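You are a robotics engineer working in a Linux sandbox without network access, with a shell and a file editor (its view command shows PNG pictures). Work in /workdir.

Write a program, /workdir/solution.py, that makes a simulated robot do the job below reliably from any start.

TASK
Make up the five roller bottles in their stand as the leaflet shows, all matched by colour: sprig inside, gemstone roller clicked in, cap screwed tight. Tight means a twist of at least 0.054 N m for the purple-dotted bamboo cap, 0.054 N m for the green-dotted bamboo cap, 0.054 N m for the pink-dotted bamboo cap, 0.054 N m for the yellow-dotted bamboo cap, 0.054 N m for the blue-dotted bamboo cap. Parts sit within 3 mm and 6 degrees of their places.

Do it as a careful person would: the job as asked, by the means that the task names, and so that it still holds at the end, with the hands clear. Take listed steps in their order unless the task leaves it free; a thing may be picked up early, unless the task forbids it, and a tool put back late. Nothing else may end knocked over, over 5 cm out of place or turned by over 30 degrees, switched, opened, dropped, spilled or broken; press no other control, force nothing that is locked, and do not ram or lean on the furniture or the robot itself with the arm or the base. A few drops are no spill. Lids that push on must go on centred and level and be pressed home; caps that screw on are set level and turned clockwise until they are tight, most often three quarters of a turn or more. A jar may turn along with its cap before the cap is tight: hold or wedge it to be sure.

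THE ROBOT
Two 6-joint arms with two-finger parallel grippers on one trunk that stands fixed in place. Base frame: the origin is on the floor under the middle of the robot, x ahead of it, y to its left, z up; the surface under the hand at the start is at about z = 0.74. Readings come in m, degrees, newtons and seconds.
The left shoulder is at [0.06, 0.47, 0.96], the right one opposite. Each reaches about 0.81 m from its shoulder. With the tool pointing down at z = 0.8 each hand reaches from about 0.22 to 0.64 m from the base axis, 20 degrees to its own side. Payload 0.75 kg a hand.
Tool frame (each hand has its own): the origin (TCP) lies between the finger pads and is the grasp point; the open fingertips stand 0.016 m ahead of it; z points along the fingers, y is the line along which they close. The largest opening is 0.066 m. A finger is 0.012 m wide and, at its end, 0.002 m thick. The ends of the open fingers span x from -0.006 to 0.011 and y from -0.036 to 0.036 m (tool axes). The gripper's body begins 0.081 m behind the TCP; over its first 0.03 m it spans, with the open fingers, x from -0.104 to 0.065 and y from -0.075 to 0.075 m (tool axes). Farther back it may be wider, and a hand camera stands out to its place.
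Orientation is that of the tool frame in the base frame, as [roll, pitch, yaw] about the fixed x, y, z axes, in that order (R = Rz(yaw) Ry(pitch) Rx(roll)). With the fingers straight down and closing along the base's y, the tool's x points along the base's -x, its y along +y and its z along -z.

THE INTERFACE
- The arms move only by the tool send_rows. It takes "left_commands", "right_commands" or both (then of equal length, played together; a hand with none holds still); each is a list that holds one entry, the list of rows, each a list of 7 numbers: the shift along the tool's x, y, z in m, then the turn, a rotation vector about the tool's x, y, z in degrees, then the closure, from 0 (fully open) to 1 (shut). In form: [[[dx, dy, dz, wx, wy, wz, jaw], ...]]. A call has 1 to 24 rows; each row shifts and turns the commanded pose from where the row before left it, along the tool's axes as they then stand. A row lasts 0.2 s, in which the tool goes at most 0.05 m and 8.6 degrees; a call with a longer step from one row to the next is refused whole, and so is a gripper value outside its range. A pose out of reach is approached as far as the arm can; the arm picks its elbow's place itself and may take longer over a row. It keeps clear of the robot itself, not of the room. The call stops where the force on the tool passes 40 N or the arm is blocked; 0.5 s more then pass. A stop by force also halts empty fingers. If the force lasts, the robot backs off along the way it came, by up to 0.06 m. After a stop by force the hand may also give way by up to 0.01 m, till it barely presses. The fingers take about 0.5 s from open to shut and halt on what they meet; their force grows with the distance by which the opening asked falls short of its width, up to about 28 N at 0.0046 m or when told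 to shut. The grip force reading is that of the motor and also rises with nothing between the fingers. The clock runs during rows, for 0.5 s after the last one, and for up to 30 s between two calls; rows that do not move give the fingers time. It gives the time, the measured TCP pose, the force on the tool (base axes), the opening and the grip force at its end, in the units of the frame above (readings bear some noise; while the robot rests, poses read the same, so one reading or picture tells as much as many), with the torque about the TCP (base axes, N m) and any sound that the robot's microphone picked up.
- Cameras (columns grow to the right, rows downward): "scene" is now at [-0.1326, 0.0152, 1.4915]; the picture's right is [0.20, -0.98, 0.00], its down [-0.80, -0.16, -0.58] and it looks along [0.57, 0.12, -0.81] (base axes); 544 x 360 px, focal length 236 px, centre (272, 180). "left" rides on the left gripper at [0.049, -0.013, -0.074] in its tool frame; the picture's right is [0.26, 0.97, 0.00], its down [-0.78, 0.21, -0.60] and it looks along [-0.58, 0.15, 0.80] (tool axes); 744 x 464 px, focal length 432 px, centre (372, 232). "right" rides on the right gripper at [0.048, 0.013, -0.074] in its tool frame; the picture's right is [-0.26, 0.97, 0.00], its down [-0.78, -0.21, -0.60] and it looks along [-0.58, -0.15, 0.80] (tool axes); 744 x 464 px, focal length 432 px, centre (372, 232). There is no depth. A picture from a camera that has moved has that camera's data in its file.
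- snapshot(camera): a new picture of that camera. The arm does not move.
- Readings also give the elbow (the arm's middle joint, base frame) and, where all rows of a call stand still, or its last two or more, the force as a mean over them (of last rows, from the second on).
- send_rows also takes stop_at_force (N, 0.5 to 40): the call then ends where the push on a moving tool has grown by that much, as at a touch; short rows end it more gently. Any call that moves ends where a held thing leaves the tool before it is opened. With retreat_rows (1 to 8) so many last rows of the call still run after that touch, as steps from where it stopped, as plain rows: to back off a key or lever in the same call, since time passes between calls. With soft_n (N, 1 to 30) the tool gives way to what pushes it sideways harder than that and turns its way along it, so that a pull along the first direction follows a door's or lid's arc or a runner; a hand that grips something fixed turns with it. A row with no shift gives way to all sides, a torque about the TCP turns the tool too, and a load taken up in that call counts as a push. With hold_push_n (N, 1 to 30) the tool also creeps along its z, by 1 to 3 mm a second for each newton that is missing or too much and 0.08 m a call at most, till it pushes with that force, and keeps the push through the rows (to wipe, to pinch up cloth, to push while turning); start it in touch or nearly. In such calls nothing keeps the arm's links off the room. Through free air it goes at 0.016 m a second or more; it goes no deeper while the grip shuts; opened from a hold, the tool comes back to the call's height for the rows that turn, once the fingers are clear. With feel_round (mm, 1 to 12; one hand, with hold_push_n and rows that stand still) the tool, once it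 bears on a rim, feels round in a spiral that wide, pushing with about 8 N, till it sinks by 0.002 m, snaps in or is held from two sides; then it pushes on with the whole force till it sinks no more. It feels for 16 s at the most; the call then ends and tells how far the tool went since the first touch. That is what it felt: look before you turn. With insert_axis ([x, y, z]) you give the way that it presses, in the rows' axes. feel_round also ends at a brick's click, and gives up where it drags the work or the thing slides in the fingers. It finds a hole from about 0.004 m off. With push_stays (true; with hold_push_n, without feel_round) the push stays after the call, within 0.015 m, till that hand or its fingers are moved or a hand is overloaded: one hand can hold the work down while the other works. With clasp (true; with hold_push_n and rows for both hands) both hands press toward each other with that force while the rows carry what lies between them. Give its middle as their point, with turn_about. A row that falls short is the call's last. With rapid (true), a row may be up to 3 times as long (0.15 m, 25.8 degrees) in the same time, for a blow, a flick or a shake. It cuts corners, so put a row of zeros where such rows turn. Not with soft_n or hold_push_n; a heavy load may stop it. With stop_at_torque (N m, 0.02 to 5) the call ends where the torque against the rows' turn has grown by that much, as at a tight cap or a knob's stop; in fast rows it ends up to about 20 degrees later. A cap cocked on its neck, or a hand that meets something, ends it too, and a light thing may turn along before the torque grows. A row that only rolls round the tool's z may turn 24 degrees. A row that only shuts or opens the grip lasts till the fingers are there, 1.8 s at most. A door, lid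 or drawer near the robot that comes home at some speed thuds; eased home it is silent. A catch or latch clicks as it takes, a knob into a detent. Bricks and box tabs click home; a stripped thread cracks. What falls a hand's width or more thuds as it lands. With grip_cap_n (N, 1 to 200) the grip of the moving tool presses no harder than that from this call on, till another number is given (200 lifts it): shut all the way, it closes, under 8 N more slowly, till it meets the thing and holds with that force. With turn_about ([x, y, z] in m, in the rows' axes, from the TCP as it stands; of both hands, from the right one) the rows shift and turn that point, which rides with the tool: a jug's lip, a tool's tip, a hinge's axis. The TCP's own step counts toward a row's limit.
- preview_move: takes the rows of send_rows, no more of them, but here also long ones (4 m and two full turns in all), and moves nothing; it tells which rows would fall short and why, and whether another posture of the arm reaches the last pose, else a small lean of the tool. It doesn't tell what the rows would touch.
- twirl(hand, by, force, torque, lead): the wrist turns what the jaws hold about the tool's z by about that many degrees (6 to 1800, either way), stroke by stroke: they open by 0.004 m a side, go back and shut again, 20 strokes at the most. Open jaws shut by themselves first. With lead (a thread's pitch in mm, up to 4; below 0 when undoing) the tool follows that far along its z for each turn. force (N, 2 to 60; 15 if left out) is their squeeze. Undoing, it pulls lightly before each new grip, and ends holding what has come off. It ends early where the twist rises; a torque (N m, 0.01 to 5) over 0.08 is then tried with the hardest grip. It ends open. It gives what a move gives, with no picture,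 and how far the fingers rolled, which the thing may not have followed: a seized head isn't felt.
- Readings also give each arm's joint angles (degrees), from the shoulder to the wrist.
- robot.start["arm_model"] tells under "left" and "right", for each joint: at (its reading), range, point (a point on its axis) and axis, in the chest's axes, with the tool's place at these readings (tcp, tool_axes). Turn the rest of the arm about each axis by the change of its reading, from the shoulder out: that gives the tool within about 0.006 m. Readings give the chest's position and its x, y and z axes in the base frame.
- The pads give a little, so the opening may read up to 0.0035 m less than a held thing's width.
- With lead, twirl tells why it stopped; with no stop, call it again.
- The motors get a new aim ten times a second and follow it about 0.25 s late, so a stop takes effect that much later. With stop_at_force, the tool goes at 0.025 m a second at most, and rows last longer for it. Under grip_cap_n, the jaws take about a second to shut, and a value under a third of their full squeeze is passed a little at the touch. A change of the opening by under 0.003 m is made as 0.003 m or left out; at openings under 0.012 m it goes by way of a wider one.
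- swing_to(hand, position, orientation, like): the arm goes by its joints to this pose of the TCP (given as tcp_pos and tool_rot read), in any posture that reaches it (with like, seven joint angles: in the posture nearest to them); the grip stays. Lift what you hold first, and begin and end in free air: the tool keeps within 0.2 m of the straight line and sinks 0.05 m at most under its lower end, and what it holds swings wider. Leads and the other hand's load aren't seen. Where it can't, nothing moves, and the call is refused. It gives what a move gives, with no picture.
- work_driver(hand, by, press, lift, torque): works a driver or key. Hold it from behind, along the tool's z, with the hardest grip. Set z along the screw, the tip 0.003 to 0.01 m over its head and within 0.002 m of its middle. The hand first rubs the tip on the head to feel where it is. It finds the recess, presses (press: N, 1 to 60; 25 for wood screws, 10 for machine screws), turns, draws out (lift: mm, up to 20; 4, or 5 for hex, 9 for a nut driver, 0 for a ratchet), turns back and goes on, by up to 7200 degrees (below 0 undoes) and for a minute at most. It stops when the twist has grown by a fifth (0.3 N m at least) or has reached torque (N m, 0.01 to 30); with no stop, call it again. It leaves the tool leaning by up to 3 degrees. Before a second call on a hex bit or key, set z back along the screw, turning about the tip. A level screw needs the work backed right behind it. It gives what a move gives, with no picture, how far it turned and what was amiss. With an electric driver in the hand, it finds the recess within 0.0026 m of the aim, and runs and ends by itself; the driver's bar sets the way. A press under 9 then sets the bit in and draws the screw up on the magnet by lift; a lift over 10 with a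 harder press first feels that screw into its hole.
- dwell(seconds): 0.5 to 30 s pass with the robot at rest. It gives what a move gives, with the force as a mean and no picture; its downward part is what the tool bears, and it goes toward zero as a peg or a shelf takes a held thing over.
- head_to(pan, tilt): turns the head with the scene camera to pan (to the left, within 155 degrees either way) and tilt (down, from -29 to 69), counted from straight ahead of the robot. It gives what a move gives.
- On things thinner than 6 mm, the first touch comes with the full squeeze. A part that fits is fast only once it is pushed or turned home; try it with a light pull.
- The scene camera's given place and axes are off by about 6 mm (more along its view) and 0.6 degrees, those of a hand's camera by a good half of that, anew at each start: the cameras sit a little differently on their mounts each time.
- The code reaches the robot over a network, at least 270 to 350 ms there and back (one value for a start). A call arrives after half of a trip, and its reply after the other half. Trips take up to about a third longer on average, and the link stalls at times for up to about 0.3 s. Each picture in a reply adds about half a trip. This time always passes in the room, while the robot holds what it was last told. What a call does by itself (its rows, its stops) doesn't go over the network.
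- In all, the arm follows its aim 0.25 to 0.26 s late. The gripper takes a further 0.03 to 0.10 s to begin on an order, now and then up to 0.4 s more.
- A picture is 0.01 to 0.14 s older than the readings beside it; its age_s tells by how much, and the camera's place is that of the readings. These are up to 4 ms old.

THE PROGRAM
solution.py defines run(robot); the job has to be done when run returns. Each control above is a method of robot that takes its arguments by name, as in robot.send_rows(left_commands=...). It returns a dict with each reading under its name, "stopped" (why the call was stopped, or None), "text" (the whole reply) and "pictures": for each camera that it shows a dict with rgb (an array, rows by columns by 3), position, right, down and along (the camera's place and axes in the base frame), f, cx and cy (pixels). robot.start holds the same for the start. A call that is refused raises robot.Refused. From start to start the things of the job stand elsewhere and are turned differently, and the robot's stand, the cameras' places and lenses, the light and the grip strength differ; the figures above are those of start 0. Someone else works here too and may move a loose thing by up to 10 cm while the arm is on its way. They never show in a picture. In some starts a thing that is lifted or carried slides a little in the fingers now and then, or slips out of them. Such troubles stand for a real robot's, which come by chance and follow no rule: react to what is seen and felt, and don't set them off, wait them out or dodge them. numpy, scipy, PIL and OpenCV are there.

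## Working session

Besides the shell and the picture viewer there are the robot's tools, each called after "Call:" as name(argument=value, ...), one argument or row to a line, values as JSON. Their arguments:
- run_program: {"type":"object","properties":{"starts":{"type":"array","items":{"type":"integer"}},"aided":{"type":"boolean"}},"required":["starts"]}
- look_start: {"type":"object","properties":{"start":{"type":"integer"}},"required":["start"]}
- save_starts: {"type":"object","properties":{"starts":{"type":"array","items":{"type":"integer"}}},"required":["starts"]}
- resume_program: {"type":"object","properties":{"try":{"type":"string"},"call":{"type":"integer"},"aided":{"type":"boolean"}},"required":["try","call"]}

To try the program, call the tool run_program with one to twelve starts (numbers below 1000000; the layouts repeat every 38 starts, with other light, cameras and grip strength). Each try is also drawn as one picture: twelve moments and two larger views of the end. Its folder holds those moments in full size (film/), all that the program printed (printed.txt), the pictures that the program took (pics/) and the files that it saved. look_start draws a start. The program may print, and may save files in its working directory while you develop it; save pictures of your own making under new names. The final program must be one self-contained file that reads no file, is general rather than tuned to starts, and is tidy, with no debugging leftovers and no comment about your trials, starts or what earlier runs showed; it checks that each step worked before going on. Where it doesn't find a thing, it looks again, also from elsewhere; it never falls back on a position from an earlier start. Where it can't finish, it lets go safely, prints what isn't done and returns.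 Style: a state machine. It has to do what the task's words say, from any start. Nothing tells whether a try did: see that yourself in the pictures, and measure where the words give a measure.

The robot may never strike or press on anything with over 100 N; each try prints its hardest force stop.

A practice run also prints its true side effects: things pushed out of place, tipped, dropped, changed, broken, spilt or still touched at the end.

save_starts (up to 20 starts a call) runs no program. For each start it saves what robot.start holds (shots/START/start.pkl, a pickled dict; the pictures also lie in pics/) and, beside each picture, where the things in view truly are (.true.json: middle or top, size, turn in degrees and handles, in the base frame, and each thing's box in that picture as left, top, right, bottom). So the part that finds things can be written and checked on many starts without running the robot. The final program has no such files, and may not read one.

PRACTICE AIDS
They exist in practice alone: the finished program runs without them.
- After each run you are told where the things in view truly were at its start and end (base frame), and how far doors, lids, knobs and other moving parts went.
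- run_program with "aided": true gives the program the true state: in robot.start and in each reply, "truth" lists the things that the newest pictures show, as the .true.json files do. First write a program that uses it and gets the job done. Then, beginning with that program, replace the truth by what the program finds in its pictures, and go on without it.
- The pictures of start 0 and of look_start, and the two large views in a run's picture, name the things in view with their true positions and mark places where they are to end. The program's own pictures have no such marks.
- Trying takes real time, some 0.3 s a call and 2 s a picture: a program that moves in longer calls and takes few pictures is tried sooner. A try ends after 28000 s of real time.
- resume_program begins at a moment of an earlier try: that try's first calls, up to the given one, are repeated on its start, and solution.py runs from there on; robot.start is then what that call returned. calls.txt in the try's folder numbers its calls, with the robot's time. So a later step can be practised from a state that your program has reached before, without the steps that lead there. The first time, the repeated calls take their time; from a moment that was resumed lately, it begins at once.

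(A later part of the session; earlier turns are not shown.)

```bash
cd /workdir; cat src/d_shape.py src/e_see.py
```

```text
# ---------------------------------------------------------------- the hand's shape

def along_edges(corners, spacing):
    """Points along the lines between successive corners."""
    corners = np.asarray(corners, float)
    return np.vstack([np.linspace(a, b, int(np.linalg.norm(b - a) / spacing) + 2)[:-1] for a, b in zip(corners, corners[1:])] + [corners[-1:]])


def box_skin(low, high, spacing):
    axes = [np.linspace(a, b, int((b - a) / spacing) + 2) for a, b in zip(low, high)]
    points = np.stack(np.meshgrid(*axes), -1).reshape(-1, 3)
    return points[((points == low) | (points == high)).any(1)]


FINGER = np.vstack([along_edges(edge, 5.0) for edge in (
    [(-22, 4, -72), (-31, 3, -42), (-1, 0, 16), (9, 0, 16), (17, 2, -25), (27, 3, -38), (27, 4, -52)],
    [(-25, 28, -72), (-31, 28, -42), (-27, 26, -32), (-1, 2, 16), (9, 2, 16), (17, 23, -25), (27, 28, -38), (27, 28, -52), (20, 28, -72)],
    [(4, 2, 16), (-4, 26, -32)])]) / 1000
BODY = np.vstack([box_skin(low, high, 16.0) for low, high in (
    ((-36, -77, -98), (22, 77, -72)), ((22, -77, -100), (33, 77, -95)), ((38, -24, -94), (65, 24, -70)),
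    ((-34, -32, -215), (32, 32, -98)), ((-104, -40, -155), (-34, 40, -92)))]) / 1000


def hand_points(width):
    """Points on the hand, tool axes; the fingers' come first."""
    finger = FINGER + [0, width / 2, 0]
    return np.vstack([finger, finger * [1, -1, 1], BODY])


SKIN = np.r_[np.zeros(2 * len(FINGER)), np.full(len(BODY), 0.005)]


# ---------------------------------------------------------------- the parts and how they look

COLOURS = {"purple": (0.22, 0.55), "green": (-0.5, -0.58), "pink": (0.55, 0.27), "yellow": (0.13, -1.15), "blue": (-0.42, 0.55)}
STAND_TOP, HOLE_FLOOR, HOLE_X, DOT_X = 0.028, 0.006, 0.005, -0.02
STAND_BOX = (np.array([-0.032, -0.122, 0.0]), np.array([0.032, 0.122, STAND_TOP]))
SLOT_Y = {colour: 0.092 - 0.046 * i for i, colour in enumerate(COLOURS)}
CIRCLE = np.stack([np.cos(np.arange(20) * np.pi / 10), np.sin(np.arange(20) * np.pi / 10)], 1) * 1.008


class Kind:
    """A body of revolution as convex pieces: (look, rings), a ring being (height above the foot, radius) in mm."""

    def __init__(self, name, length, radius, looks, pieces, mark, rest_tilt=0.0):
        self.name, self.length, self.radius, self.looks, self.rest_tilt = name, length / 1000, radius / 1000, looks, rest_tilt
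        self.mark = (mark - length / 2) / 1000
        clouds = [np.vstack([np.c_[CIRCLE * r, np.full(len(CIRCLE), h - length / 2)] for h, r in rings]) / 1000 for _, rings in pieces]
        ends = np.cumsum([0] + [len(cloud) for cloud in clouds])
        self.points = np.vstack(clouds)
        self.pieces = [(looks.index(look), cloud[:, 2].mean(), slice(a, b)) for (look, _), cloud, a, b in zip(pieces, clouds, ends, ends[1:])]


BOTTLE = Kind("bottle", 88, 11.5, ("oil", "colour"), [("oil", [(3, 9), (50, 9)]), ("colour", [(56, 11.6), (69, 11.6)])], 62.5)
SPRIG = Kind("sprig", 62, 3.2, ("stem", "colour"), [("stem", [(0, 0.8), (22, 0.8)]), ("colour", [(22, 2.2), (27, 3.1), (52, 3.0), (60, 1.7)])], 42)
ROLLER = Kind("roller", 22, 7.2, ("white", "colour"), [
    ("white", [(0, 4.5), (1, 5), (8, 5)]), ("white", [(8, 7.5), (10, 7.5)]), ("white", [(10, 6.8), (16.5, 6.8), (18.5, 5.2)]),
    ("colour", [(18.5, 4.7), (20, 3.9), (21.3, 2.5), (22, 0.5)])], 11, rest_tilt=4.0)
CAP = Kind("cap", 30, 11.5, ("bamboo", "colour", "hollow"), [
    ("hollow", [(-0.01, 8.2)]), ("bamboo", [(0, 11.5), (29, 11.5), (30, 10.5)]), ("colour", [(30.01, 8)])], 15)
DOT = Kind("dot", 0, 7.25, ("dot colour",), [("dot colour", [(0, 7.25)])], 0)


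class Thing:
    """A part: its middle and its axis from the foot (the end that goes in first) to the top."""

    def __init__(self, kind, colour, centre, axis):
        self.kind, self.colour, self.centre, self.axis = kind, colour, np.asarray(centre, float), unit(axis)

    def __str__(self):
        return f"{self.colour or 'a'} {self.kind.name}"

    def at(self, height):
        return self.centre + self.axis * (height - self.kind.length / 2)

    @property
    def foot(self):
        return self.at(0.0)

    @property
    def lies(self):
        return abs(self.axis[2]) < 0.7

    def carried(self, T):
        return Thing(self.kind, self.colour, apply(T, self.centre), T[:3, :3] @ self.axis)

    def points(self):
        x, y, z = self.axis if self.axis[2] >= 0 else -self.axis
        k = 1 / (1 + z)
        return self.kind.points @ np.array([[1 - k * x * x, -k * x * y, -x], [-k * x * y, 1 - k * y * y, -y], self.axis]) + self.centre


def ground(points):
    """The height of the table, the board or its strips under these points."""
    points = np.asarray(points)
    z = np.full(points.shape[:-1], TABLE)
    for low, high in (BOARD, SPRIG_STRIP, ROLLER_STRIP):
        z = np.where(((points[..., :2] > low[:2]) & (points[..., :2] < high[:2])).all(-1), high[2], z)
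    return z


def level(heading):
    return np.array([np.cos(np.radians(heading)), np.sin(np.radians(heading)), 0.0])


def bearing(v):
    return np.degrees(np.arctan2(v[1], v[0]))


def lying(kind, colour, place, heading, floor):
    axis = level(heading) - UP * np.tan(np.radians(kind.rest_tilt))
    return Thing(kind, colour, [place[0], place[1], floor + kind.radius], axis)


def standing(kind, colour, place, floor, way=1.0):
    return Thing(kind, colour, [place[0], place[1], floor + kind.length / 2], UP * way)


def tints(rgb):
    """Log ratios red/green and blue/green, which hardly change with the light, and the log brightness."""
    logs = np.log(np.asarray(rgb, np.float32) + 6)
    return logs[..., 0] - logs[..., 1], logs[..., 2] - logs[..., 1], logs[..., 1]


def likeness(look, red, blue, light):
    """How much pixels look like a material; about 1 more on it than beside it."""
    if look == "colour":
        return np.max([likeness(colour, red, blue, light) for colour in COLOURS], 0)
    if look.startswith("dot "):
        return 0.7 * likeness(look[4:], red, blue, light) + 0.9 * (light + blue * (COLOURS[look[4:]][1] > 0))
    if look in COLOURS:
        r, b = COLOURS[look]
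        size = (r * r + b * b) ** 0.5
        along, across = (red * r + blue * b) / size ** 2, abs(red * b - blue * r) / size
        least = 0.45 if look == "yellow" else 0.3
        return np.clip((along - least) / (0.8 - least), 0, 1) * np.clip(2.2 - across / 0.12, 0, 1) * np.clip((light - 2.9) / 0.4, 0, 1)
    if look == "bamboo":
        return 0.7 * np.clip((-blue - 0.15 - 0.8 * abs(red - 0.15)) / 0.25, 0, 1.2) + 0.7 * (light + red)
    if look == "white":
        return 1.2 * (light + np.minimum(0, np.minimum(red, blue))) - 2.0 * np.minimum(abs(red - blue), 0.3)
    if look == "hollow":
        return -0.6 * light - likeness("colour", red, blue, light)
    if look == "oil":
        return 1.6 * np.clip(-blue - 0.7 * red, 0.0, 0.5)
    return np.clip(-blue - red, 0, 0.6) - 0.5 * light


def hidden_by_fingers(picture):
    mask = np.zeros(picture.rgb.shape[:2], np.uint8)
    for side in (1, -1):
        for piece in FINGER[FINGER[:, 2] >= -0.0255], FINGER[FINGER[:, 2] <= -0.0245]:
            uv = picture.project(apply(picture.tool, (piece + [0, picture.width / 2, 0]) * [1, side, 1]))
            cv2.fillConvexPoly(mask, cv2.convexHull(np.clip(uv, -5000, 5000).astype(np.int32)), 1)
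    return cv2.dilate(mask, np.ones((9, 9), np.uint8))


def blurred(image, sigma):
    return cv2.GaussianBlur(image, (0, 0), sigma).reshape(image.shape)


class Patch:
    """The part of a picture round a thing, resampled to a fixed scale and filtered so that outlines stand out."""

    def __init__(self, picture, thing, reach, pixel, edge):
        self.picture, self.eye = picture, picture.T[:3, 3]
        zoom = max(0.03, (thing.centre - self.eye) @ picture.T[:3, 2]) / picture.f / pixel
        uv = picture.project(thing.points()) * zoom
        limit = np.array(picture.rgb.shape[1::-1]) * zoom
        corner = np.clip(uv.min(0) - reach / pixel, 0, limit - 8)
        size = tuple(int(v) for v in np.clip(uv.max(0) + reach / pixel, corner + 8, limit) - corner)
        warp = np.c_[np.eye(2) * zoom, -corner]
        self.zoom, self.corner, self.edge = zoom, corner, edge / pixel
        rgb = picture.rgb if zoom > 0.7 else blurred(picture.rgb, 0.4 / zoom)
        self.rgb = cv2.warpAffine(rgb, warp, size, borderMode=cv2.BORDER_REPLICATE)
        self.valid = (cv2.warpAffine(picture.hidden, warp, size, borderValue=1) == 0).astype(np.float32)[..., None]
        self.spread = [blurred(self.valid, self.edge * k) + 1e-4 for k in (0.25, 1.0)]
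        seen = tints(self.rgb)
        looks = [look.replace("colour", thing.colour or "colour") for look in thing.kind.looks]
        self.evidence = self.outlines(np.stack([likeness(look, *seen) for look in looks], -1).astype(np.float32))
        self.inks = [tuple(row) for row in np.eye(4)]

    def outlines(self, image):
        image = image * self.valid
        return self.valid * (blurred(image, self.edge * 0.25) / self.spread[0] - blurred(image, self.edge) / self.spread[1])

    def draw(self, thing, points):
        canvas = np.zeros_like(self.evidence)
        uv = (np.clip(self.picture.project(points) * self.zoom - self.corner, -2000, 2000) * 16).astype(np.int32)
        eye_height = (self.eye - thing.centre) @ thing.axis
        for look, _, span in sorted(thing.kind.pieces, key=lambda piece: -abs(piece[1] - eye_height)):
            cv2.fillConvexPoly(canvas, cv2.convexHull(uv[span]), self.inks[look], cv2.LINE_8, 4)
        if thing.kind is BOTTLE:
            rings = [cv2.convexHull(ring) for ring in np.split(uv[-2 * len(CIRCLE):], 2)]
            if abs(eye_height - BOTTLE.mark) > 0.0065:
                cv2.fillConvexPoly(canvas, rings[int(eye_height > BOTTLE.mark)], (0, 0.15, 0, 0), cv2.LINE_8, 4)
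            area, through = cv2.intersectConvexConvex(*(ring.astype(np.float32) for ring in rings))
            if area > 0:
                cv2.fillConvexPoly(canvas, through.astype(np.int32), (0, 0, 0, 0), cv2.LINE_8, 4)
        return canvas

    def score(self, thing, points):
        return float(np.vdot(self.draw(thing, points), self.evidence))

    def agreement(self, thing):
        """Sums over the thing's outline: model times picture, model squared, picture squared."""
        model = self.outlines(self.draw(thing, thing.points()))
        near = blurred(abs(model), self.edge * 0.7) > 0.03
        return np.array([np.vdot(model, self.evidence), np.vdot(model, model), np.vdot(self.evidence * near, self.evidence)])


class Sight:
    """A thing as several pictures show it."""

    def __init__(self, pictures, thing, fine=True, reach=0.016):
        scale = (0.006, 0.0004, 0.0014) if fine else (reach, 0.001, 0.0035)
        self.patches = [Patch(picture, thing, *scale) for picture in pictures]
        self.step = scale[2] * 0.7

    def score(self, thing):
        points = thing.points()
        return sum(patch.score(thing, points) for patch in self.patches)

    def match(self, thing):
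        """0 to 1: how well the outlines agree, less where they are faint."""
        both, model, seen = sum(patch.agreement(thing) for patch in self.patches) + 1e-6
        return float(both / np.sqrt(model * seen) * np.clip(both / model / 0.35, 0, 1))

    def fit(self, thing, shifts, turns=(), about=None):
        """The pose that fits best, shifted along and turned about the given axes."""
        about = thing.centre if about is None else about
        shifts, turns = np.reshape(shifts, (-1, 3)), np.reshape(turns, (-1, 3)) / (0.4 * max(thing.kind.length, 0.01))

        def posed(x):
            w = x[len(shifts):] @ turns
            centre, axis = thing.centre - about, thing.axis
            if len(turns):
                R = cv2.Rodrigues(w)[0]
                centre, axis = R @ centre, R @ axis
            return Thing(thing.kind, thing.colour, about + centre + x[:len(shifts)] @ shifts, axis)

        n = len(shifts) + len(turns)
        x = np.zeros(n)
        for step in (self.step, -0.5 * self.step):
            options = {"initial_simplex": x + np.vstack([np.zeros(n), np.eye(n)]) * step, "xatol": 0.08 * self.step, "fatol": np.inf, "maxfev": 30 * n}
            x = minimize(lambda v: -self.score(posed(v)), x, method="Nelder-Mead", options=options).x
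        return posed(x)

    def settle(self, thing):
        """The best pose of a thing that rests level at its present height."""
        return self.fit(thing, np.eye(3)[:2], [UP] if thing.lies else [])


def views_of(thing, pictures, most=5):
    """The nearest pictures that show the thing clear of the fingers."""
    points = np.vstack([thing.at(thing.kind.length / 2 + thing.kind.mark) + np.vstack([np.eye(3), -np.eye(3)]) * 0.006])
    good = []
    for picture in pictures:
        uv = picture.project(points)
        if picture.within(uv, 4).all() and not picture.hidden[uv[:, 1].astype(int), uv[:, 0].astype(int)].any():
            good.append(picture)
    def cost(picture):
        ray = picture.T[:3, 3] - points.mean(0)
        end_on = thing.kind in (BOTTLE, SPRIG) and abs(unit(ray) @ thing.axis) > 0.93
        return np.linalg.norm(ray) + 0.2 * end_on

    return sorted(good, key=cost)[:most]


def from_above(pictures, window, height, front=0.0, pixel=0.0025):
    """The pictures laid on a surface and seen from above, each grid point moved by `front` toward the camera."""
    x, y = np.meshgrid(*(np.arange(a, b, pixel) for a, b in zip(*window)), indexing="ij")
    grid = np.stack([x, y, 0 * x], -1)
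    grid[..., 2] = height(grid)
    layers = []
    for picture in pictures:
        toward = (picture.T[:3, 3] - grid) * [1, 1, 0]
        uv = picture.project(grid + toward * (front / (np.linalg.norm(toward, axis=-1, keepdims=True) + 1e-6)))
        valid = picture.within(uv, 2) & (sample(picture.hidden, uv) == 0)
        if valid.any():
            layers.append((tints(sample(blurred(picture.rgb, 1.0), uv)), valid.astype(np.float32)))
    return grid, layers


def spots(view, look, radius, most):
    """Places where a blob of that look and size stands out all round in all the pictures, the clearest first."""
    grid, layers = view
    size = radius / (grid[1, 0, 0] - grid[0, 0, 0])
    ring = [np.round(level(heading)[:2] * size * 1.9).astype(int) for heading in range(0, 360, 45)]
    total, count = np.zeros(grid.shape[:2], np.float32), 0.5
    for seen, valid in layers:
        weight = blurred(valid, size * 0.45)
        image = blurred(likeness(look, *seen).astype(np.float32) * valid, size * 0.45) / (weight + 1e-3)
        rise = np.sort([(image - np.roll(image, step, (0, 1))) * np.roll(weight, step, (0, 1)) for step in ring], 0)[:4].mean(0)
        weight = valid * blurred(valid, size) ** 4
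        total, count = total + weight * np.sqrt(np.clip(rise, 0, 0.5)), count + weight
    total = blurred(total / count, size * 0.3)
    peaks = (total == cv2.dilate(total, np.ones((5, 5), np.uint8))) & (total > 0.1)
    return grid[peaks][np.argsort(-total[peaks])[:most]]


def best_pose(kind, colour, spot, upright, pictures):
    """The resting pose that fits best round a spot, and how well it matches."""
    guesses = rest_guesses(kind, colour, spot, upright)
    pictures = views_of(guesses[0], pictures, 4)
    if not pictures:
        return guesses[0], 0.0
    sight = Sight(pictures, guesses[0], fine=False, reach=0.02 + kind.length * (kind.mark > 0 and not upright))
    thing = sight.settle(max(guesses, key=sight.score))
    if not upright:
        guesses = sorted(rest_guesses(kind, colour, thing.at(kind.length / 2 + kind.mark), upright), key=sight.score)[-3:]
        thing = max([thing] + [sight.settle(guess) for guess in guesses], key=sight.score)
    if sight.match(thing) < 0.25:
        return thing, 0.0
    return refined(thing, pictures)


def refined(thing, pictures):
    sight, options = Sight(pictures, thing), [thing]
    if thing.kind in (ROLLER, CAP):
        options.append(Thing(thing.kind, thing.colour, thing.centre, thing.axis * ([-1, -1, 1] if thing.lies else -1)))
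    thing = max((sight.settle(option) for option in options), key=sight.score)
    if thing.lies or thing.kind is CAP:
        thing = true_rest(thing, pictures)
    return thing, Sight(pictures, thing, fine=False).match(thing)


def rest_guesses(kind, colour, spot, upright):
    """The ways in which a thing whose mark shows at that spot may rest."""
    floor = float(ground(spot))
    near = [spot + np.array([i, j, 0]) * 0.35 * kind.radius for i in range(-3, 4) for j in range(-3, 4) if i * i + j * j < 11]
    near.sort(key=lambda place: np.linalg.norm(place - spot))
    if upright:
        return [standing(kind, colour, place, 0.0 if kind is SPRIG else ground(place)) for place in near]
    guesses = [lying(kind, colour, spot - level(heading) * kind.mark, heading, floor) for heading in range(0, 360, 20)]
    for guess in guesses:
        guess.centre[2] += ground(guess.centre) - floor
    return guesses + [standing(kind, colour, place, floor, way) for place in near[:9] for way in (1, -1) if kind is CAP]


def true_rest(thing, pictures):
    """A thing on an edge or against another rests higher or aslant: frees its pose where that fits clearly better."""
    pictures = views_of(thing, pictures)
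    rays = np.array([unit(picture.T[:3, 3] - thing.centre) for picture in pictures])
    if len(rays) < 2 or (rays @ rays.T).min() > 0.96:
        return thing
    across = unit(np.cross(thing.axis, UP if thing.lies else level(0)))
    turns = [across, np.cross(across, thing.axis)]
    free = Sight(pictures, thing, fine=False).fit(thing, np.eye(3), turns)
    sight = Sight(pictures, free)
    free = sight.fit(free, np.eye(3), turns)
    differs = abs(free.centre[2] - thing.centre[2]) > 0.0015 or abs(np.arcsin(free.axis[2]) - np.arcsin(thing.axis[2])) > 0.12
    return free if differs and sight.score(free) > 1.1 * sight.score(thing) else thing


def search(kind, colour, pictures, window, most):
    """Things of a kind that the pictures show in a window (low and high corner), each with its match, the best first."""
    found = []
    for upright in (True, False) if kind in (BOTTLE, SPRIG) else (False,):
        height = kind.length / 2 + kind.mark if upright else kind.radius
        view = from_above(pictures, window, lambda grid: height + (0.0 if upright and kind is SPRIG else ground(grid)), kind.radius * upright)
        for spot in spots(view, colour if kind in (BOTTLE, SPRIG) else kind.looks[0], max(kind.radius, 0.005), most):
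            if any(np.linalg.norm(thing.centre - spot) < kind.radius for thing, match in found if match > 0.6):
                continue
            found.append(best_pose(kind, colour, spot, upright, pictures))
    kept = []
    for thing, match in sorted(found, key=lambda pair: -pair[1]):
        sunk = kind is not SPRIG and thing.centre[2] < ground(thing.centre) + 0.3 * kind.radius
        if not sunk and all(np.linalg.norm(thing.centre - other.centre) > 1.6 * kind.radius for other, _ in kept):
            kept.append((thing, match))
    return kept


def still_there(thing, pictures):
    """A resting thing's pose, looked for right where it is expected, and how well it matches."""
    pictures = views_of(thing, pictures)
    if not pictures:
        return thing, 0.0
    thing = Sight(pictures, thing, fine=False).settle(thing)
    thing = Sight(pictures, thing).settle(thing)
    return thing, Sight(pictures, thing, fine=False).match(thing)


def in_hand(held, picture):
    """The pose (tool axes) in which the picture shows a held part, and how well it matches."""
    thing, y = held.carried(picture.tool), picture.tool[:3, 1]
    across = unit(np.cross(y, thing.at(thing.kind.length / 2 + thing.kind.mark) - picture.T[:3, 3]))
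    shifts = [y, across] + [np.cross(across, y)] * (thing.kind is BOTTLE)
    for fine in (False, True):
        thing = Sight([picture], thing, fine).fit(thing, shifts, [y], thing.at(thing.kind.length * 0.7))
    return thing.carried(inverse(picture.tool)), Sight([picture], thing, fine=False).match(thing)


def colour_of(thing, pictures):
    """The colour of a roller's ball or a cap's dot; None where too little of it shows."""
    votes = np.zeros(len(COLOURS))
    for patch in Sight(views_of(thing, pictures), thing).patches:
        inside = cv2.erode(patch.draw(thing, thing.points())[..., 1], np.ones((3, 3))) * patch.valid[..., 0] > 0.5
        seen = tints(patch.rgb[inside])
        votes += [likeness(colour, *seen).sum() for colour in COLOURS]
    second, first = np.sort(votes)[-2:]
    return list(COLOURS)[votes.argmax()] if first > 40 and first > 4 * second else None


def stand_dot(stand, colour):
    return Thing(DOT, colour, apply(stand, [DOT_X, SLOT_Y[colour], STAND_TOP]), UP)


def fit_stand(stand, pictures, fine=True):
    """The stand's pose from those of its dots that show near their expected places, and how many did."""
    expected, seen = [], []
    for colour in COLOURS:
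        dot = stand_dot(stand, colour)
        views = views_of(dot, pictures, 4)
        if views:
            found = dot if fine else Sight(views, dot, fine=False).settle(dot)
            sight = Sight(views, found)
            found = sight.settle(found)
            if sight.match(found) > 0.42:
                expected.append(dot.centre)
                seen.append(found.centre)
    if not seen:
        return stand, 0
    a, b = np.array(expected) - np.mean(expected, 0), np.array(seen) - np.mean(seen, 0)
    R = rot_z(np.degrees(np.cross(a, b)[:, 2].sum() / ((a * a).sum() + 2e-4)))
    return pose(R, np.mean(seen, 0) - R @ np.mean(expected, 0)) @ stand, len(seen)


def find_stand(pictures, window):
    """The stand's pose from its row of dots; None if it doesn't show."""
    view = from_above(pictures, window, lambda grid: STAND_TOP)
    dots = [(colour, spot) for colour in COLOURS for spot in spots(view, "dot " + colour, 0.006, 6)]
    best = (2, None)
    for (one, a), (other, b) in itertools.combinations(dots, 2):
        span = SLOT_Y[one] - SLOT_Y[other]
        if span and abs(np.linalg.norm(a - b) - span) < 0.006:
            R = rot_z(bearing(a - b) - 90)
            stand = pose(R, a - R @ [DOT_X, SLOT_Y[one], STAND_TOP])
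            count = sum(np.linalg.norm(stand_dot(stand, colour).centre - spot) < 0.005 for colour, spot in dots)
            best = max(best, (count, stand), key=lambda pair: pair[0])
    if best[1] is None:
        return None
    stand, count = fit_stand(best[1], pictures, fine=False)
    return stand if count >= 2 else None


def find_leaflet(pictures):
    """The leaflet's lower front edge: a pose at its middle (x into the leaflet) and half its width; None if there is none."""
    grid, layers = from_above(pictures, ((0.145, -0.38), (0.3, 0.38)), lambda grid: TABLE)
    pale = sum(valid * (abs(red - blue) < 0.22) for (red, blue, _), valid in layers) / (sum(valid for _, valid in layers) + 1e-3)
    mask = cv2.morphologyEx((pale > 0.6).astype(np.uint8), cv2.MORPH_OPEN, np.ones((5, 15), np.uint8))
    columns = np.nonzero(mask.any(0))[0]
    if len(columns) < 60:
        return None
    edge = grid[mask.argmax(0)[columns], columns]
    pairs = [np.polyfit(edge[[i, i + 40], 1], edge[[i, i + 40], 0], 1) for i in range(0, len(edge) - 40, 3)]
    on_line = max((abs(np.polyval(line, edge[:, 1]) - edge[:, 0]) < 0.004 for line in pairs), key=np.sum)
    line, ends = np.polyfit(edge[on_line, 1], edge[on_line, 0], 1), edge[on_line][[0, -1], 1]
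    half = max(np.ptp(ends) / 2, 0.42 - np.ptp(ends) / 2)
    return pose(rot_z(-np.degrees(np.arctan(line[0]))), [np.polyval(line, ends.mean()) - 0.003, ends.mean(), TABLE]), half
```

```bash
cd /workdir; cat src/f_plan.py src/g_move.py
```

```text
# ---------------------------------------------------------------- what stands where, and the room that it leaves

OTHER_KIT = [(np.array([0.04, y, TABLE]), np.array([0.6, 1.0, z])) for y, z in ((0.422, 0.001), (0.44, 0.037), (0.57, 0.32))]
ROBOT_DECK = (np.array([-1.0, -1.0, 0.0]), np.array([0.203, 1.0, 0.84]))
FOOT_LEVEL = {BOTTLE.name: HOLE_FLOOR, SPRIG.name: 0.01, ROLLER.name: 0.086, CAP.name: 0.087}
NECK_TOP = HOLE_FLOOR + BOTTLE.length
BRUSH = 0.0012  # the board and its strips are fixed, so the fingers may come that much nearer to them


def box_gap(points, box):
    out = np.maximum(box[0] - points, points - box[1])
    out[:, 2] = points[:, 2] - box[1][2]
    return np.linalg.norm(np.maximum(out, 0), axis=1) + np.minimum(out.max(1), 0)


class World:
    """Loose parts lie in the board's frame; those made up in the stand are kept in the stand's frame."""

    def __init__(self):
        self.loose, self.made, self.stand, self.leaflet = [], {}, None, None

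    def in_stand(self, kind, colour):
        return self.made[kind.name, colour].carried(self.stand)

    def seat(self, kind, colour):
        """The pose in which a part is let go at its place."""
        place = apply(self.stand, [HOLE_X, SLOT_Y[colour], 0])
        return standing(kind, colour, place, NECK_TOP - 0.034 if kind is SPRIG else FOOT_LEVEL[kind.name])

    def room(self, without=(), extra=()):
        things = [thing for thing in self.loose if not any(thing is other for other in without)] + list(extra)
        things += [thing.carried(self.stand) for key, thing in self.made.items() if key[0] != SPRIG.name and key not in without]
        return Room(self, things)


class Room:
    """Distances to all that may not be touched; nothing counts as free under an overhang."""

    def __init__(self, world, things):
        self.world, rods = world, [(0, 0, -1, 0, 0, 1, 0.01, 0.01)]
        for thing in things:
            kind = thing.kind
            spans = {BOTTLE: ((0, 0.076, 0.0116), (0.076, 0.088, 0.0075)), ROLLER: ((0, 0.008, 0.005), (0.008, 0.021, 0.0072))}
            for low, high, radius in spans.get(kind, ((0, kind.length, kind.radius),)):
                rods.append((*thing.at((low + high) / 2), *thing.axis, (high - low) / 2, radius))
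        self.rods = np.array(rods)
        self.to_stand = inverse(world.stand) if world.stand is not None else None

    def gaps(self, points):
        low, high = points.min(0) - 0.07, points.max(0) + 0.07
        rods = self.rods[((self.rods[:, :3] > low) & (self.rods[:, :3] < high))[:, :3].all(1)]
        gaps = [np.full(len(points), 0.05)]
        if len(rods):
            d = points[:, None] - rods[:, :3]
            d[..., 2] = np.maximum(d[..., 2], 0)
            along = (d * rods[:, 3:6]).sum(-1)
            a, r = abs(along) - rods[:, 6], np.sqrt(np.maximum((d * d).sum(-1) - along ** 2, 0)) - rods[:, 7]
            gaps.append((np.hypot(np.maximum(a, 0), np.maximum(r, 0)) + np.minimum(np.maximum(a, r), 0)).min(1))
        boxes = [(SPRIG_STRIP, BRUSH), (ROLLER_STRIP, BRUSH)] + [(box, 0.0) for box in OTHER_KIT]
        gaps += [box_gap(points, box) + spare for box, spare in boxes if (box[0] < high).all() and (box[1] > low).all()]
        if self.to_stand is not None:
            gaps.append(box_gap(apply(self.to_stand, points), STAND_BOX))
        if self.world.leaflet is not None:
            p = apply(inverse(self.world.leaflet[0]), points)
            gaps.append(np.max([0.34 * p[:, 2] - 0.94 * p[:, 0], abs(p[:, 1]) - self.world.leaflet[1], p[:, 2] - 0.27], 0))
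        return np.min(gaps, 0)

    def for_hand(self, arm, T, width):
        """The hand's least distance to things, and to the board or table."""
        points = apply(T, hand_points(width))
        outside = (abs(points[:, :2]) - BOARD[1][:2]).max(1)
        floor = (points[:, 2] - np.where(outside < -BRUSH, 0.0, TABLE) - SKIN).min()
        edge = np.where((outside >= -BRUSH) & (points[:, 2] < 0), outside + BRUSH, 1.0).min()
        deck = box_gap(apply(arm.cal.to_base, points), ROBOT_DECK).min()
        return min((self.gaps(points) - SKIN).min(), edge, deck), floor


# ---------------------------------------------------------------- grasps and plans

class Grasp:
    """A way to hold a part: the tool's pose in the part's frame (origin in its middle, z along its axis).

    `lean` is the angle between the fingers and the way to the part's foot; with `ends` the pads close on its ends.
    A `shallow` grasp uses the very tips, which lets the hand slant sideways over a lying part."""

    BITE = {"bottle": 0.0078, "sprig": 0.0025, "roller": 0.0054, "cap": 0.0078}

    def __init__(self, kind, lean, roll, height, cost=0.0, ends=False, shallow=False):
        self.kind, self.lean, self.roll, self.cost, self.ends, self.shallow = kind, lean, roll, cost, ends, shallow
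        sin, cos = np.sin(np.radians(lean)), abs(np.cos(np.radians(lean)))
        beyond = np.clip((self.BITE[kind.name] - 0.005 * cos) / max(sin, 0.4), 0.003, 0.011)
        self.point = np.array([0.004, 0, 0.016 - (0.003 if shallow or (ends and kind is ROLLER) else beyond)])
        R = tool_axes(0, lean, roll + 90 * ends)
        self.T = pose(R, UP * (height - kind.length / 2) - R @ self.point)
        self.width = kind.length if ends else {SPRIG: 0.006, ROLLER: 0.0136 if height > 0.005 else 0.0105}.get(kind, 2 * kind.radius)

    def on(self, thing, spin):
        """The tool's pose. The fingers head toward `spin` on a standing part and slant sideways by it on a lying one."""
        across = turn(thing.axis, spin) @ -UP if thing.lies else level(spin)
        y = unit(np.cross(thing.axis, across))
        return pose(np.array([np.cross(y, thing.axis), y, thing.axis]).T, thing.centre) @ self.T


def fitting_grasps(kind):
    """The grasps from which a part can be put in its place."""
    if kind is BOTTLE:
        return [Grasp(kind, lean, roll, height, abs(lean - 25) / 25 + roll / 180 + 0.6 * (height > 0.065))
                for lean in (15, 25, 35, 45, 55) for roll in (0, 180) for height in (0.06, 0.069) if roll == 0 or lean > 30]
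    if kind is SPRIG:
        return [Grasp(kind, lean, roll, 0.05, abs(lean - 25) / 25 + roll / 120) for lean in (15, 25, 35, 45, 55, 65) for roll in (0, 180)]
    height = 0.0155 if kind is ROLLER else 0.021
    return [Grasp(kind, lean, 180, height, (lean - 38) / 15) for lean in (38, 43, 48)]


def carrying_grasps(kind):
    """Further grasps, good for taking a part somewhere else."""
    height = {BOTTLE: 0.046, SPRIG: 0.04, ROLLER: 0.0135, CAP: 0.015}[kind]
    grasps = [Grasp(kind, lean, roll, height, abs(lean - 90) / 60) for lean in (45, 60, 75, 90, 105, 120, 135, 143) for roll in (0, 180)]
    if kind in (ROLLER, CAP):
        grasps += [Grasp(kind, 90, roll, kind.length / 2, 1.5 if kind is CAP else 3.0, ends=True) for roll in (0, 180)]
    return grasps


def awkward_grasps(kind):
    """Grasps for a part that lies against something."""
    heights = {BOTTLE: (0.03, 0.046, 0.064), SPRIG: (0.03, 0.04, 0.05), ROLLER: (0.002, 0.0135, 0.009, 0.017), CAP: (0.008, 0.015, 0.022)}[kind]
    return [Grasp(kind, lean, roll, height, 3 + abs(lean - 90) / 60 + 100 * abs(height - heights[1]), shallow=True)
            for lean in (45, 60, 75, 90, 105, 120, 135) for roll in (0, 180) for height in heights]


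GRASPS = {kind.name: (fitting_grasps(kind), carrying_grasps(kind), awkward_grasps(kind)) for kind in (BOTTLE, SPRIG, ROLLER, CAP)}
Hold = collections.namedtuple("Hold", "cost arm grasp spin T q opening")
Plan = collections.namedtuple("Plan", "cost pick put goal final")


def posture(arm, T):
    """The better joint angles for a pose, with a cost for nearness to a stretched arm or a straight wrist."""
    best = (np.inf, None)
    for q in arm.cal.joints(T):
        if (q > LOW + 7).all() and (q < HIGH - 7).all() and 27 < q[2] < 160:
            cost = (max(0, 60 - q[2]) / 15) ** 2 + (max(0, 24 - abs(q[4])) / 10) ** 2 + (q[3] / 130) ** 2 + (max(0, abs(q[5]) - 150) / 20) ** 2
            if cost < best[0]:
                best = (cost, q)
    return best


def backed(T):
    """Where the hand waits before it closes in on a grasp."""
    return moved(T, 0.012 * UP - 0.04 * T[:3, 2])


def spins(arm, thing, grasp):
    if thing.lies:
        return (0, -10, 10, -20, 20, -30, 30, -42, 42) if grasp.ends or grasp.shallow else (0,)
    return bearing(thing.centre - arm.cal.shoulder) + np.arange(-120, 121, 12)


def reachable(arm, thing, grasp):
    """The ways in which the arm reaches a grasp, whatever may be in the way."""
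    if not thing.lies and thing.axis[2] * np.cos(np.radians(grasp.lean)) < 0.35:
        return []
    holds = []
    for spin in spins(arm, thing, grasp):
        T = grasp.on(thing, spin)
        cost, q = posture(arm, T)
        if q is not None:
            holds.append(Hold(cost + (abs(spin) / 25 if thing.lies else 0), arm, grasp, spin, T, q, None))
    return holds


def cleared(hold, room, gaps=(0.005, 0.0028, 0.0016), picking=True):
    """The hold with the opening that leaves most room and with the cost of what is lacking; None if it doesn't fit."""
    best = None
    for gap in gaps:
        opening = hold.grasp.width + 2 * gap
        space, floor = room.for_hand(hold.arm, hold.T, opening)
        if floor < (-0.001 if hold.grasp.kind is SPRIG or hold.grasp.shallow else 0.0006) or space < -0.003:
            continue
        if picking and space > 0.0005:
            space = min(space, *(room.for_hand(hold.arm, blend(hold.T, backed(hold.T), t), opening)[0] for t in (0.4, 1.0)))
        cost = hold.cost + (max(0, 0.0042 - space) / 0.0015) ** 2 + max(0, 0.0006 - floor) / 0.001 + (gap < 0.0025) * picking * 2
        if space > 0.0005 and (best is None or cost < best.cost):
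            best = hold._replace(cost=cost, opening=opening)
        if space > 0.0035:
            break
    return best


def cheapest(holds, check, most=1):
    """The best few holds that pass a check which can only add to their cost."""
    passed = []
    for hold in sorted(holds, key=lambda hold: hold.cost):
        if len(passed) >= most and hold.cost >= passed[most - 1].cost:
            break
        hold = check(hold)
        if hold:
            passed = sorted(passed + [hold], key=lambda hold: hold.cost)
    return passed[:most]


class Planner:
    """Finds how to get a loose part to its place: straight there, or by putting it down where it can be taken better."""

    def __init__(self, world, arms, thing, shunned=()):
        self.world, self.arms, self.thing, self.shunned = world, arms, thing, shunned
        self.fitting, self.carrying, self.awkward = GRASPS[thing.kind.name]
        self.room_now, self.room_without = world.room(), world.room(without=[thing])
        self.fits = {}

    def fitting_hold(self, arm, grasp):
        """The best hold at the part's place in the stand."""
        if (arm, grasp) not in self.fits:
            seat = self.world.seat(self.thing.kind, self.thing.colour or "pink")
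            room = self.world.room(without=[self.thing, (BOTTLE.name, self.thing.colour), (ROLLER.name, self.thing.colour)])
            holds = [hold._replace(cost=1.5 * hold.cost + grasp.cost) for hold in reachable(arm, seat, grasp)
                     if posture(arm, moved(hold.T, 0.045 * UP))[1] is not None]
            self.fits[arm, grasp] = (cheapest(holds, lambda hold: cleared(hold, room, (0.003,), False)) or [None])[0]
        return self.fits[arm, grasp]

    def picks(self, arm, grasp):
        holds = reachable(arm, self.thing, grasp)
        holds = [hold._replace(cost=hold.cost + 3 * sum(abs(hold.q - q).max() < 12 for side, q in self.shunned if side == arm.side)) for hold in holds]
        return cheapest(holds, lambda hold: cleared(hold, self.room_now))

    def direct(self):
        plans = []
        for arm, grasp in itertools.product(self.arms, self.fitting if self.thing.colour else []):
            for pick in self.picks(arm, grasp):
                put = self.fitting_hold(arm, grasp)
                if put:
                    plans.append(Plan(pick.cost + put.cost, pick, put, self.world.seat(self.thing.kind, self.thing.colour), True))
        return min(plans, key=lambda plan: plan.cost, default=None)

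    def all_picks(self):
        holds = []
        for grasps in self.carrying + self.fitting, self.awkward:
            if all(hold.cost > 3 for hold in holds):
                holds += [pick._replace(cost=pick.cost + grasp.cost + 0.8 * (grasp in self.fitting and self.thing.lies))
                          for arm in self.arms for grasp in grasps for pick in self.picks(arm, grasp)]
        return sorted(holds, key=lambda hold: hold.cost)

    def resting(self, place, heading):
        if self.thing.kind is BOTTLE and heading is None:
            return standing(BOTTLE, self.thing.colour, place, 0.0)
        return lying(self.thing.kind, self.thing.colour, place, heading, 0.0)

    def free_places(self):
        places = np.array([(x, y, 0.005) for x in np.arange(-0.11, 0.12, 0.03) for y in np.arange(-0.28, 0.29, 0.035)])
        return places[self.room_without.gaps(places) > self.thing.kind.radius + 0.01]

    def is_free(self, goal):
        points = goal.points()[::4]
        return self.room_without.gaps(points).min() > 0.008 and (abs(points[:, :2]) < BOARD[1][:2] - 0.012).all()

    def best_put(self, picks, goal, limit):
        """The cheapest of the picks that can also set the part down in the goal pose, as (cost, pick, put)."""
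        best = (limit, None, None)
        for pick in picks:
            if pick.cost >= best[0]:
                break
            if np.linalg.norm(goal.centre - pick.arm.cal.shoulder) < 0.8:
                holds = [hold for hold in reachable(pick.arm, goal, pick.grasp) if hold.cost + pick.cost < best[0]]
                for put in cheapest(holds, lambda hold: cleared(hold, self.room_without, (0.004,), False)):
                    best = min(best, (pick.cost + put.cost, pick, put), key=lambda option: option[0])
        return best

    def staged(self, picks):
        """A plan that sets the part down so that the next grasp can take it to its place."""
        upright = self.thing.kind is BOTTLE and not self.thing.lies
        goals = []
        for arm in self.arms:
            fits = sorted(filter(None, (self.fitting_hold(arm, grasp) for grasp in self.fitting)), key=lambda hold: hold.cost)
            fits = fits[:2] if upright else [fit for fit in fits if 35 <= fit.grasp.lean <= 55][:3]
            for fit, place in itertools.product(fits, self.free_places()):
                toward = bearing(arm.cal.shoulder - place)
                for heading in [None] if upright else toward + np.arange(-75, 76, 25):
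                    goal = self.resting(place, heading)
                    T = fit.grasp.on(goal, toward + 180 if upright else 0)
                    cost, q = posture(arm, T)
                    cost += fit.cost + 2 * np.linalg.norm(place - self.thing.centre) + 2 * np.linalg.norm(place - fit.T[:3, 3])
                    if q is not None:
                        goals.append((Hold(cost, arm, fit.grasp, 0, T, q, None), goal))
        best, limit = None, 25.0
        for take, goal in sorted(goals, key=lambda pair: pair[0].cost):
            if take.cost + picks[0].cost >= limit - 0.2:
                break
            take = self.is_free(goal) and cleared(take, self.room_without, (0.007,))
            if take:
                cost, pick, put = self.best_put(picks, goal, limit - take.cost)
                if pick:
                    limit = cost + take.cost
                    best = Plan(limit + 3, pick, put, goal, False)
        return best

    def nearer(self, picks, toward):
        """A plan that merely sets the part down in the open, near a point."""
        best, limit = None, 25.0
        for place in sorted(self.free_places(), key=lambda place: np.linalg.norm(place - toward)):
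            detour = 25 * np.linalg.norm(place - toward) + 60 * max(0, 0.04 - self.room_without.gaps(place[None])[0])
            for heading in [None] if self.thing.kind is BOTTLE and not self.thing.lies else range(0, 360, 30):
                goal = self.resting(place, heading)
                if detour + picks[0].cost < limit and np.linalg.norm(goal.centre - self.thing.centre) > 0.03 and self.is_free(goal):
                    cost, pick, put = self.best_put(picks, goal, limit - detour)
                    if pick:
                        limit = cost + detour
                        best = Plan(limit + 8, pick, put, goal, False)
        return best

    def plan(self):
        direct = self.direct()
        if direct and direct.cost < 4.5:
            return direct
        picks = self.all_picks()[:14]
        if not picks:
            return None
        plans = [plan for plan in (direct, self.staged(picks)) if plan]
        if not plans or min(plan.cost for plan in plans) > 14:
            between = sum(arm.cal.shoulder for arm in self.arms) / 2
            plans.append(self.nearer(picks, np.array([-0.04, between[1], 0.0])))
        return min(filter(None, plans), key=lambda plan: plan.cost, default=None)


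# ---------------------------------------------------------------- getting about and looking

PARKED = np.array([8.0, -25.0, 110.0, 0.0, 75.0, 0.0])
# Views of the left half of the work area: the spot (x, y), heading off the arm's own, tilt, distance and roll.
SURVEY = [(0.0, 0.1, 0, 25, 0.33, 0), (0.0, 0.25, 10, 20, 0.33, -20), (0.1, 0.3, 30, 30, 0.33, 0), (0.1, 0.12, -20, 30, 0.31, 30),
          (-0.08, 0.0, 0, 15, 0.3, 60), (-0.1, 0.15, 0, 10, 0.28, -90), (-0.08, 0.33, 20, 10, 0.3, 90), (0.0, 0.2, 0, -5, 0.24, 150),
          (0.05, 0.36, 20, 20, 0.3, -60), (0.15, 0.2, 0, 25, 0.3, -10), (-0.03, 0.1, -50, 40, 0.26, 0), (-0.03, 0.2, 50, 35, 0.26, -40)]


def facing(arm, target, heading, tilt, distance, roll):
    """The tool pose whose camera looks at the target from that far, `tilt` degrees off straight down."""
    R = tool_axes(heading, tilt, roll + 90)
    return pose(R, target - R[:, 2] * distance) @ inverse(arm.cal.mount)


def survey_postures(arm, shift):
    sign = -MIRROR[arm.side]
    for x, y, heading, tilt, distance, roll in SURVEY:
        target = np.array([x, y * sign, 0.0]) + shift
        for ease in range(8):
            T = facing(arm, target, bearing(target - arm.cal.shoulder) + sign * heading * (1 - ease / 8), tilt + 4 * ease, distance, sign * roll)
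            T[2, 3] = max(T[2, 3], 0.15)
            options = [q for q in arm.cal.joints(T) if (q > LOW + 8).all() and (q < HIGH - 8).all() and q[2] > 30 and q[4] > 10]
            if options:
                yield options[0]
                break


def viewpoint(arm, room, sights, target, wish):
    """Joint angles for a close look at a target; wish(direction to the camera) gives a cost. None if there are none."""
    options = []
    for heading, tilt, distance, roll in itertools.product(range(0, 360, 24), (8, 22, 36, 50, 62), (0.19, 0.24, 0.3), (0, 90, 180, -90)):
        T = facing(arm, target, heading, tilt, distance, roll)
        cost, q = posture(arm, T)
        if q is not None:
            back = -(T @ arm.cal.mount)[:3, 2]
            options.append(Hold(0.3 * cost + 15 * distance + wish(back) + abs(q - arm.q).max() / 120, arm, None, back, T, q, distance))

    def check(hold):
        if min(room.for_hand(arm, hold.T, OPENING)) > 0.02:
            blocked = sights.gaps(target + hold.spin * np.linspace(0.025, hold.opening, 24)[:, None]).min() < 0.008
            return hold._replace(cost=hold.cost + 4 * blocked)

    return next((hold.q for hold in cheapest(options, check)), None)


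def column(arm, q, height):
    """Joint angles that lift the tool to a height, drawn toward the shoulder as far as the reach demands."""
    T, path, drawn = arm.cal.tool(q), [q], 0.0
    inward, rise = unit((arm.cal.shoulder - T[:3, 3]) * [1, 1, 0]), height - T[2, 3]
    for lift in np.linspace(0, rise, int(np.ceil(max(rise, 0) / 0.025)) + 1)[1:]:
        while not (options := [p for p in arm.cal.joints(moved(T, lift * UP + drawn * inward)) if p[2] > min(q[2] - 3, 36)]):
            drawn += 0.004
        path.append(min(options, key=lambda p: abs(p - path[-1]).max()))
    return path


def joint_line(arm, a, b):
    n = int(np.ceil(max(abs(b - a).max() / 6, np.linalg.norm(arm.cal.tool(a)[:3, 3] - arm.cal.tool(b)[:3, 3]) / 0.03, 1)))
    return list(np.linspace(a, b, n + 1))


def free_way(arm, room, goal, held):
    """A way up, across and down to the goal's joint angles that keeps the hand and its load clear."""
    def space(q):
        if (q < LOW + 1).any() or (q > HIGH - 1).any():
            return -1.0
        T = arm.cal.tool(q)
        gaps = list(room.for_hand(arm, T, arm.width))
        if held is not None:
            points = held.carried(T).points()[::3]
            gaps += [room.gaps(points).min(), (points[:, 2] - ground(points)).min()]
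        return min(gaps)

    best = (-np.inf, None)
    for height in (-1.0, 0.05, 0.08, 0.11, 0.14, 0.17, 0.2, 0.24, 0.28, 0.33):
        up, down = column(arm, arm.q, height), column(arm, goal, height)
        across = joint_line(arm, up[-1], down[-1])
        spare = [space(q) - (0.03 if across[0][4] * across[-1][4] < 0 else 0.016) for q in across]
        for leg in up, down:
            spare += [space(q) - min(0.003, space(leg[0]) - 0.001) for q in leg[1:]]
        best = max(best, (min(spare), (up, across, down[::-1])), key=lambda option: option[0])
        if best[0] > 0:
            break
    if best[0] < -0.006:
        raise Trouble("there is no free way")
    return best[1]


def travel(arm, room, goal, held=None):
    """Goes to the goal's joint angles; where the wrist has to pass through straight, it does so by the joints."""
    up, across, down = free_way(arm, room, goal, held)
    if len(up) > 1:
        arm.trace(up)
    if across[0][4] * across[-1][4] < 0:
        bend = np.array(across)[:, 4] * np.sign(across[0][4])
        before, after = across[max((bend > 12).sum() - 1, 0)], across[min((bend > -12).sum(), len(across) - 1)]
        arm.trace(joint_line(arm, arm.q, before))
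        arm.swing(after)
    arm.trace(joint_line(arm, arm.q, across[-1]))
    if abs(arm.q - across[-1]).max() > 5 and not arm.swing(across[-1]):
        raise Trouble("the arm didn't get where it was sent")
    if len(down) > 1:
        arm.trace([arm.q] + down[1:])


def carrying(held, goal, like):
    """The tool pose, as near as may be to the given one, that puts a held part in the goal pose."""
    now = like[:3, :3] @ held.axis
    R = turn(np.cross(now, goal.axis), np.degrees(np.arccos(np.clip(now @ goal.axis, -1, 1)))) @ like[:3, :3]
    return pose(R, goal.centre - R @ held.centre)


def between_pads(held, grasp):
    """A part (tool axes) as the closing pads centre and align it."""
    flat = np.array([1.0, 0.0, 1.0])
    return Thing(held.kind, held.colour, held.centre * flat, held.axis * (1 - flat if grasp.ends else flat))


def close_in(arm, T, point):
    """Brings the open fingers from the waiting pose round a part."""
    near = blend(T, backed(T), 0.4)
    arm.line(near, 0.012)
    arm.place(point, apply(near, point), 0.001, 0.002, 4)
    arm.glide(apply(T, point) + 0.002 * UP - apply(arm.T, point))
    arm.place(point, apply(T, point), 0.0007, 0.0006)
    if np.linalg.norm(apply(arm.T, point) - apply(T, point)) > 0.003:
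        raise Trouble("the fingers didn't get round the part")


def descend(arm, point, goal, mouth, limit, aslant=False):
    """Lowers a point of the tool to a goal or till it bears with the limit force, steering it while it is above the mouth."""
    waits = 0
    for _ in range(40):
        now = apply(arm.T, point)
        miss, above = (goal - now) * [1, 1, 0], now[2] - mouth
        dev(arm.rig, "descend", now - goal, above)
        if now[2] < goal[2] + 0.0008 or arm.force[2] > limit:
            break
        if arm.force[2] > TOUCH and not aslant:
            arm.bear(point, 3.0)
            continue
        if above > 0.0045:
            step = min(above - 0.003, 0.007)
        elif above > 0.0012 and np.linalg.norm(miss) > 0.0006 and waits < 5:
            step, waits = 0.0003, waits + 1
        else:
            step = 0.0015 if above > -0.002 else 0.003
        arm.glide(0.9 * miss * (above > 0.0005) - step * UP, slack=0.0005)
    return now[2]


def stroke_for(arm, room, cap):
    """The grasp and the joint angles, from first to last, of the longest clockwise stroke that the arm can give a cap."""
    best = (0.0, None, [])
    for lean, roll in (0, 0), (14, 180), (14, 0), (26, 180), (26, 0), (38, 180), (38, 0), (48, 180):
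        grasp, run = Grasp(CAP, lean, roll, 0.019), []
        for spin in bearing(cap.centre - arm.cal.shoulder) + np.arange(360 if lean == 0 else 144, -361 if lean == 0 else -145, -8):
            T = grasp.on(cap, spin)
            q = posture(arm, T)[1]
            fits = q is not None and q[2] > 48 and q[4] > 20 and abs(q[5]) < 160 and room.for_hand(arm, T, grasp.width + 0.008)[0] > 0.003
            run = (run if run and abs(q - run[-1]).max() < 25 else []) + [q] if fits else []
            worth = min(len(run), 24) * (1 - lean / 150)
            if worth > best[0]:
                best = (worth, grasp, run[-24:])
    return best
```

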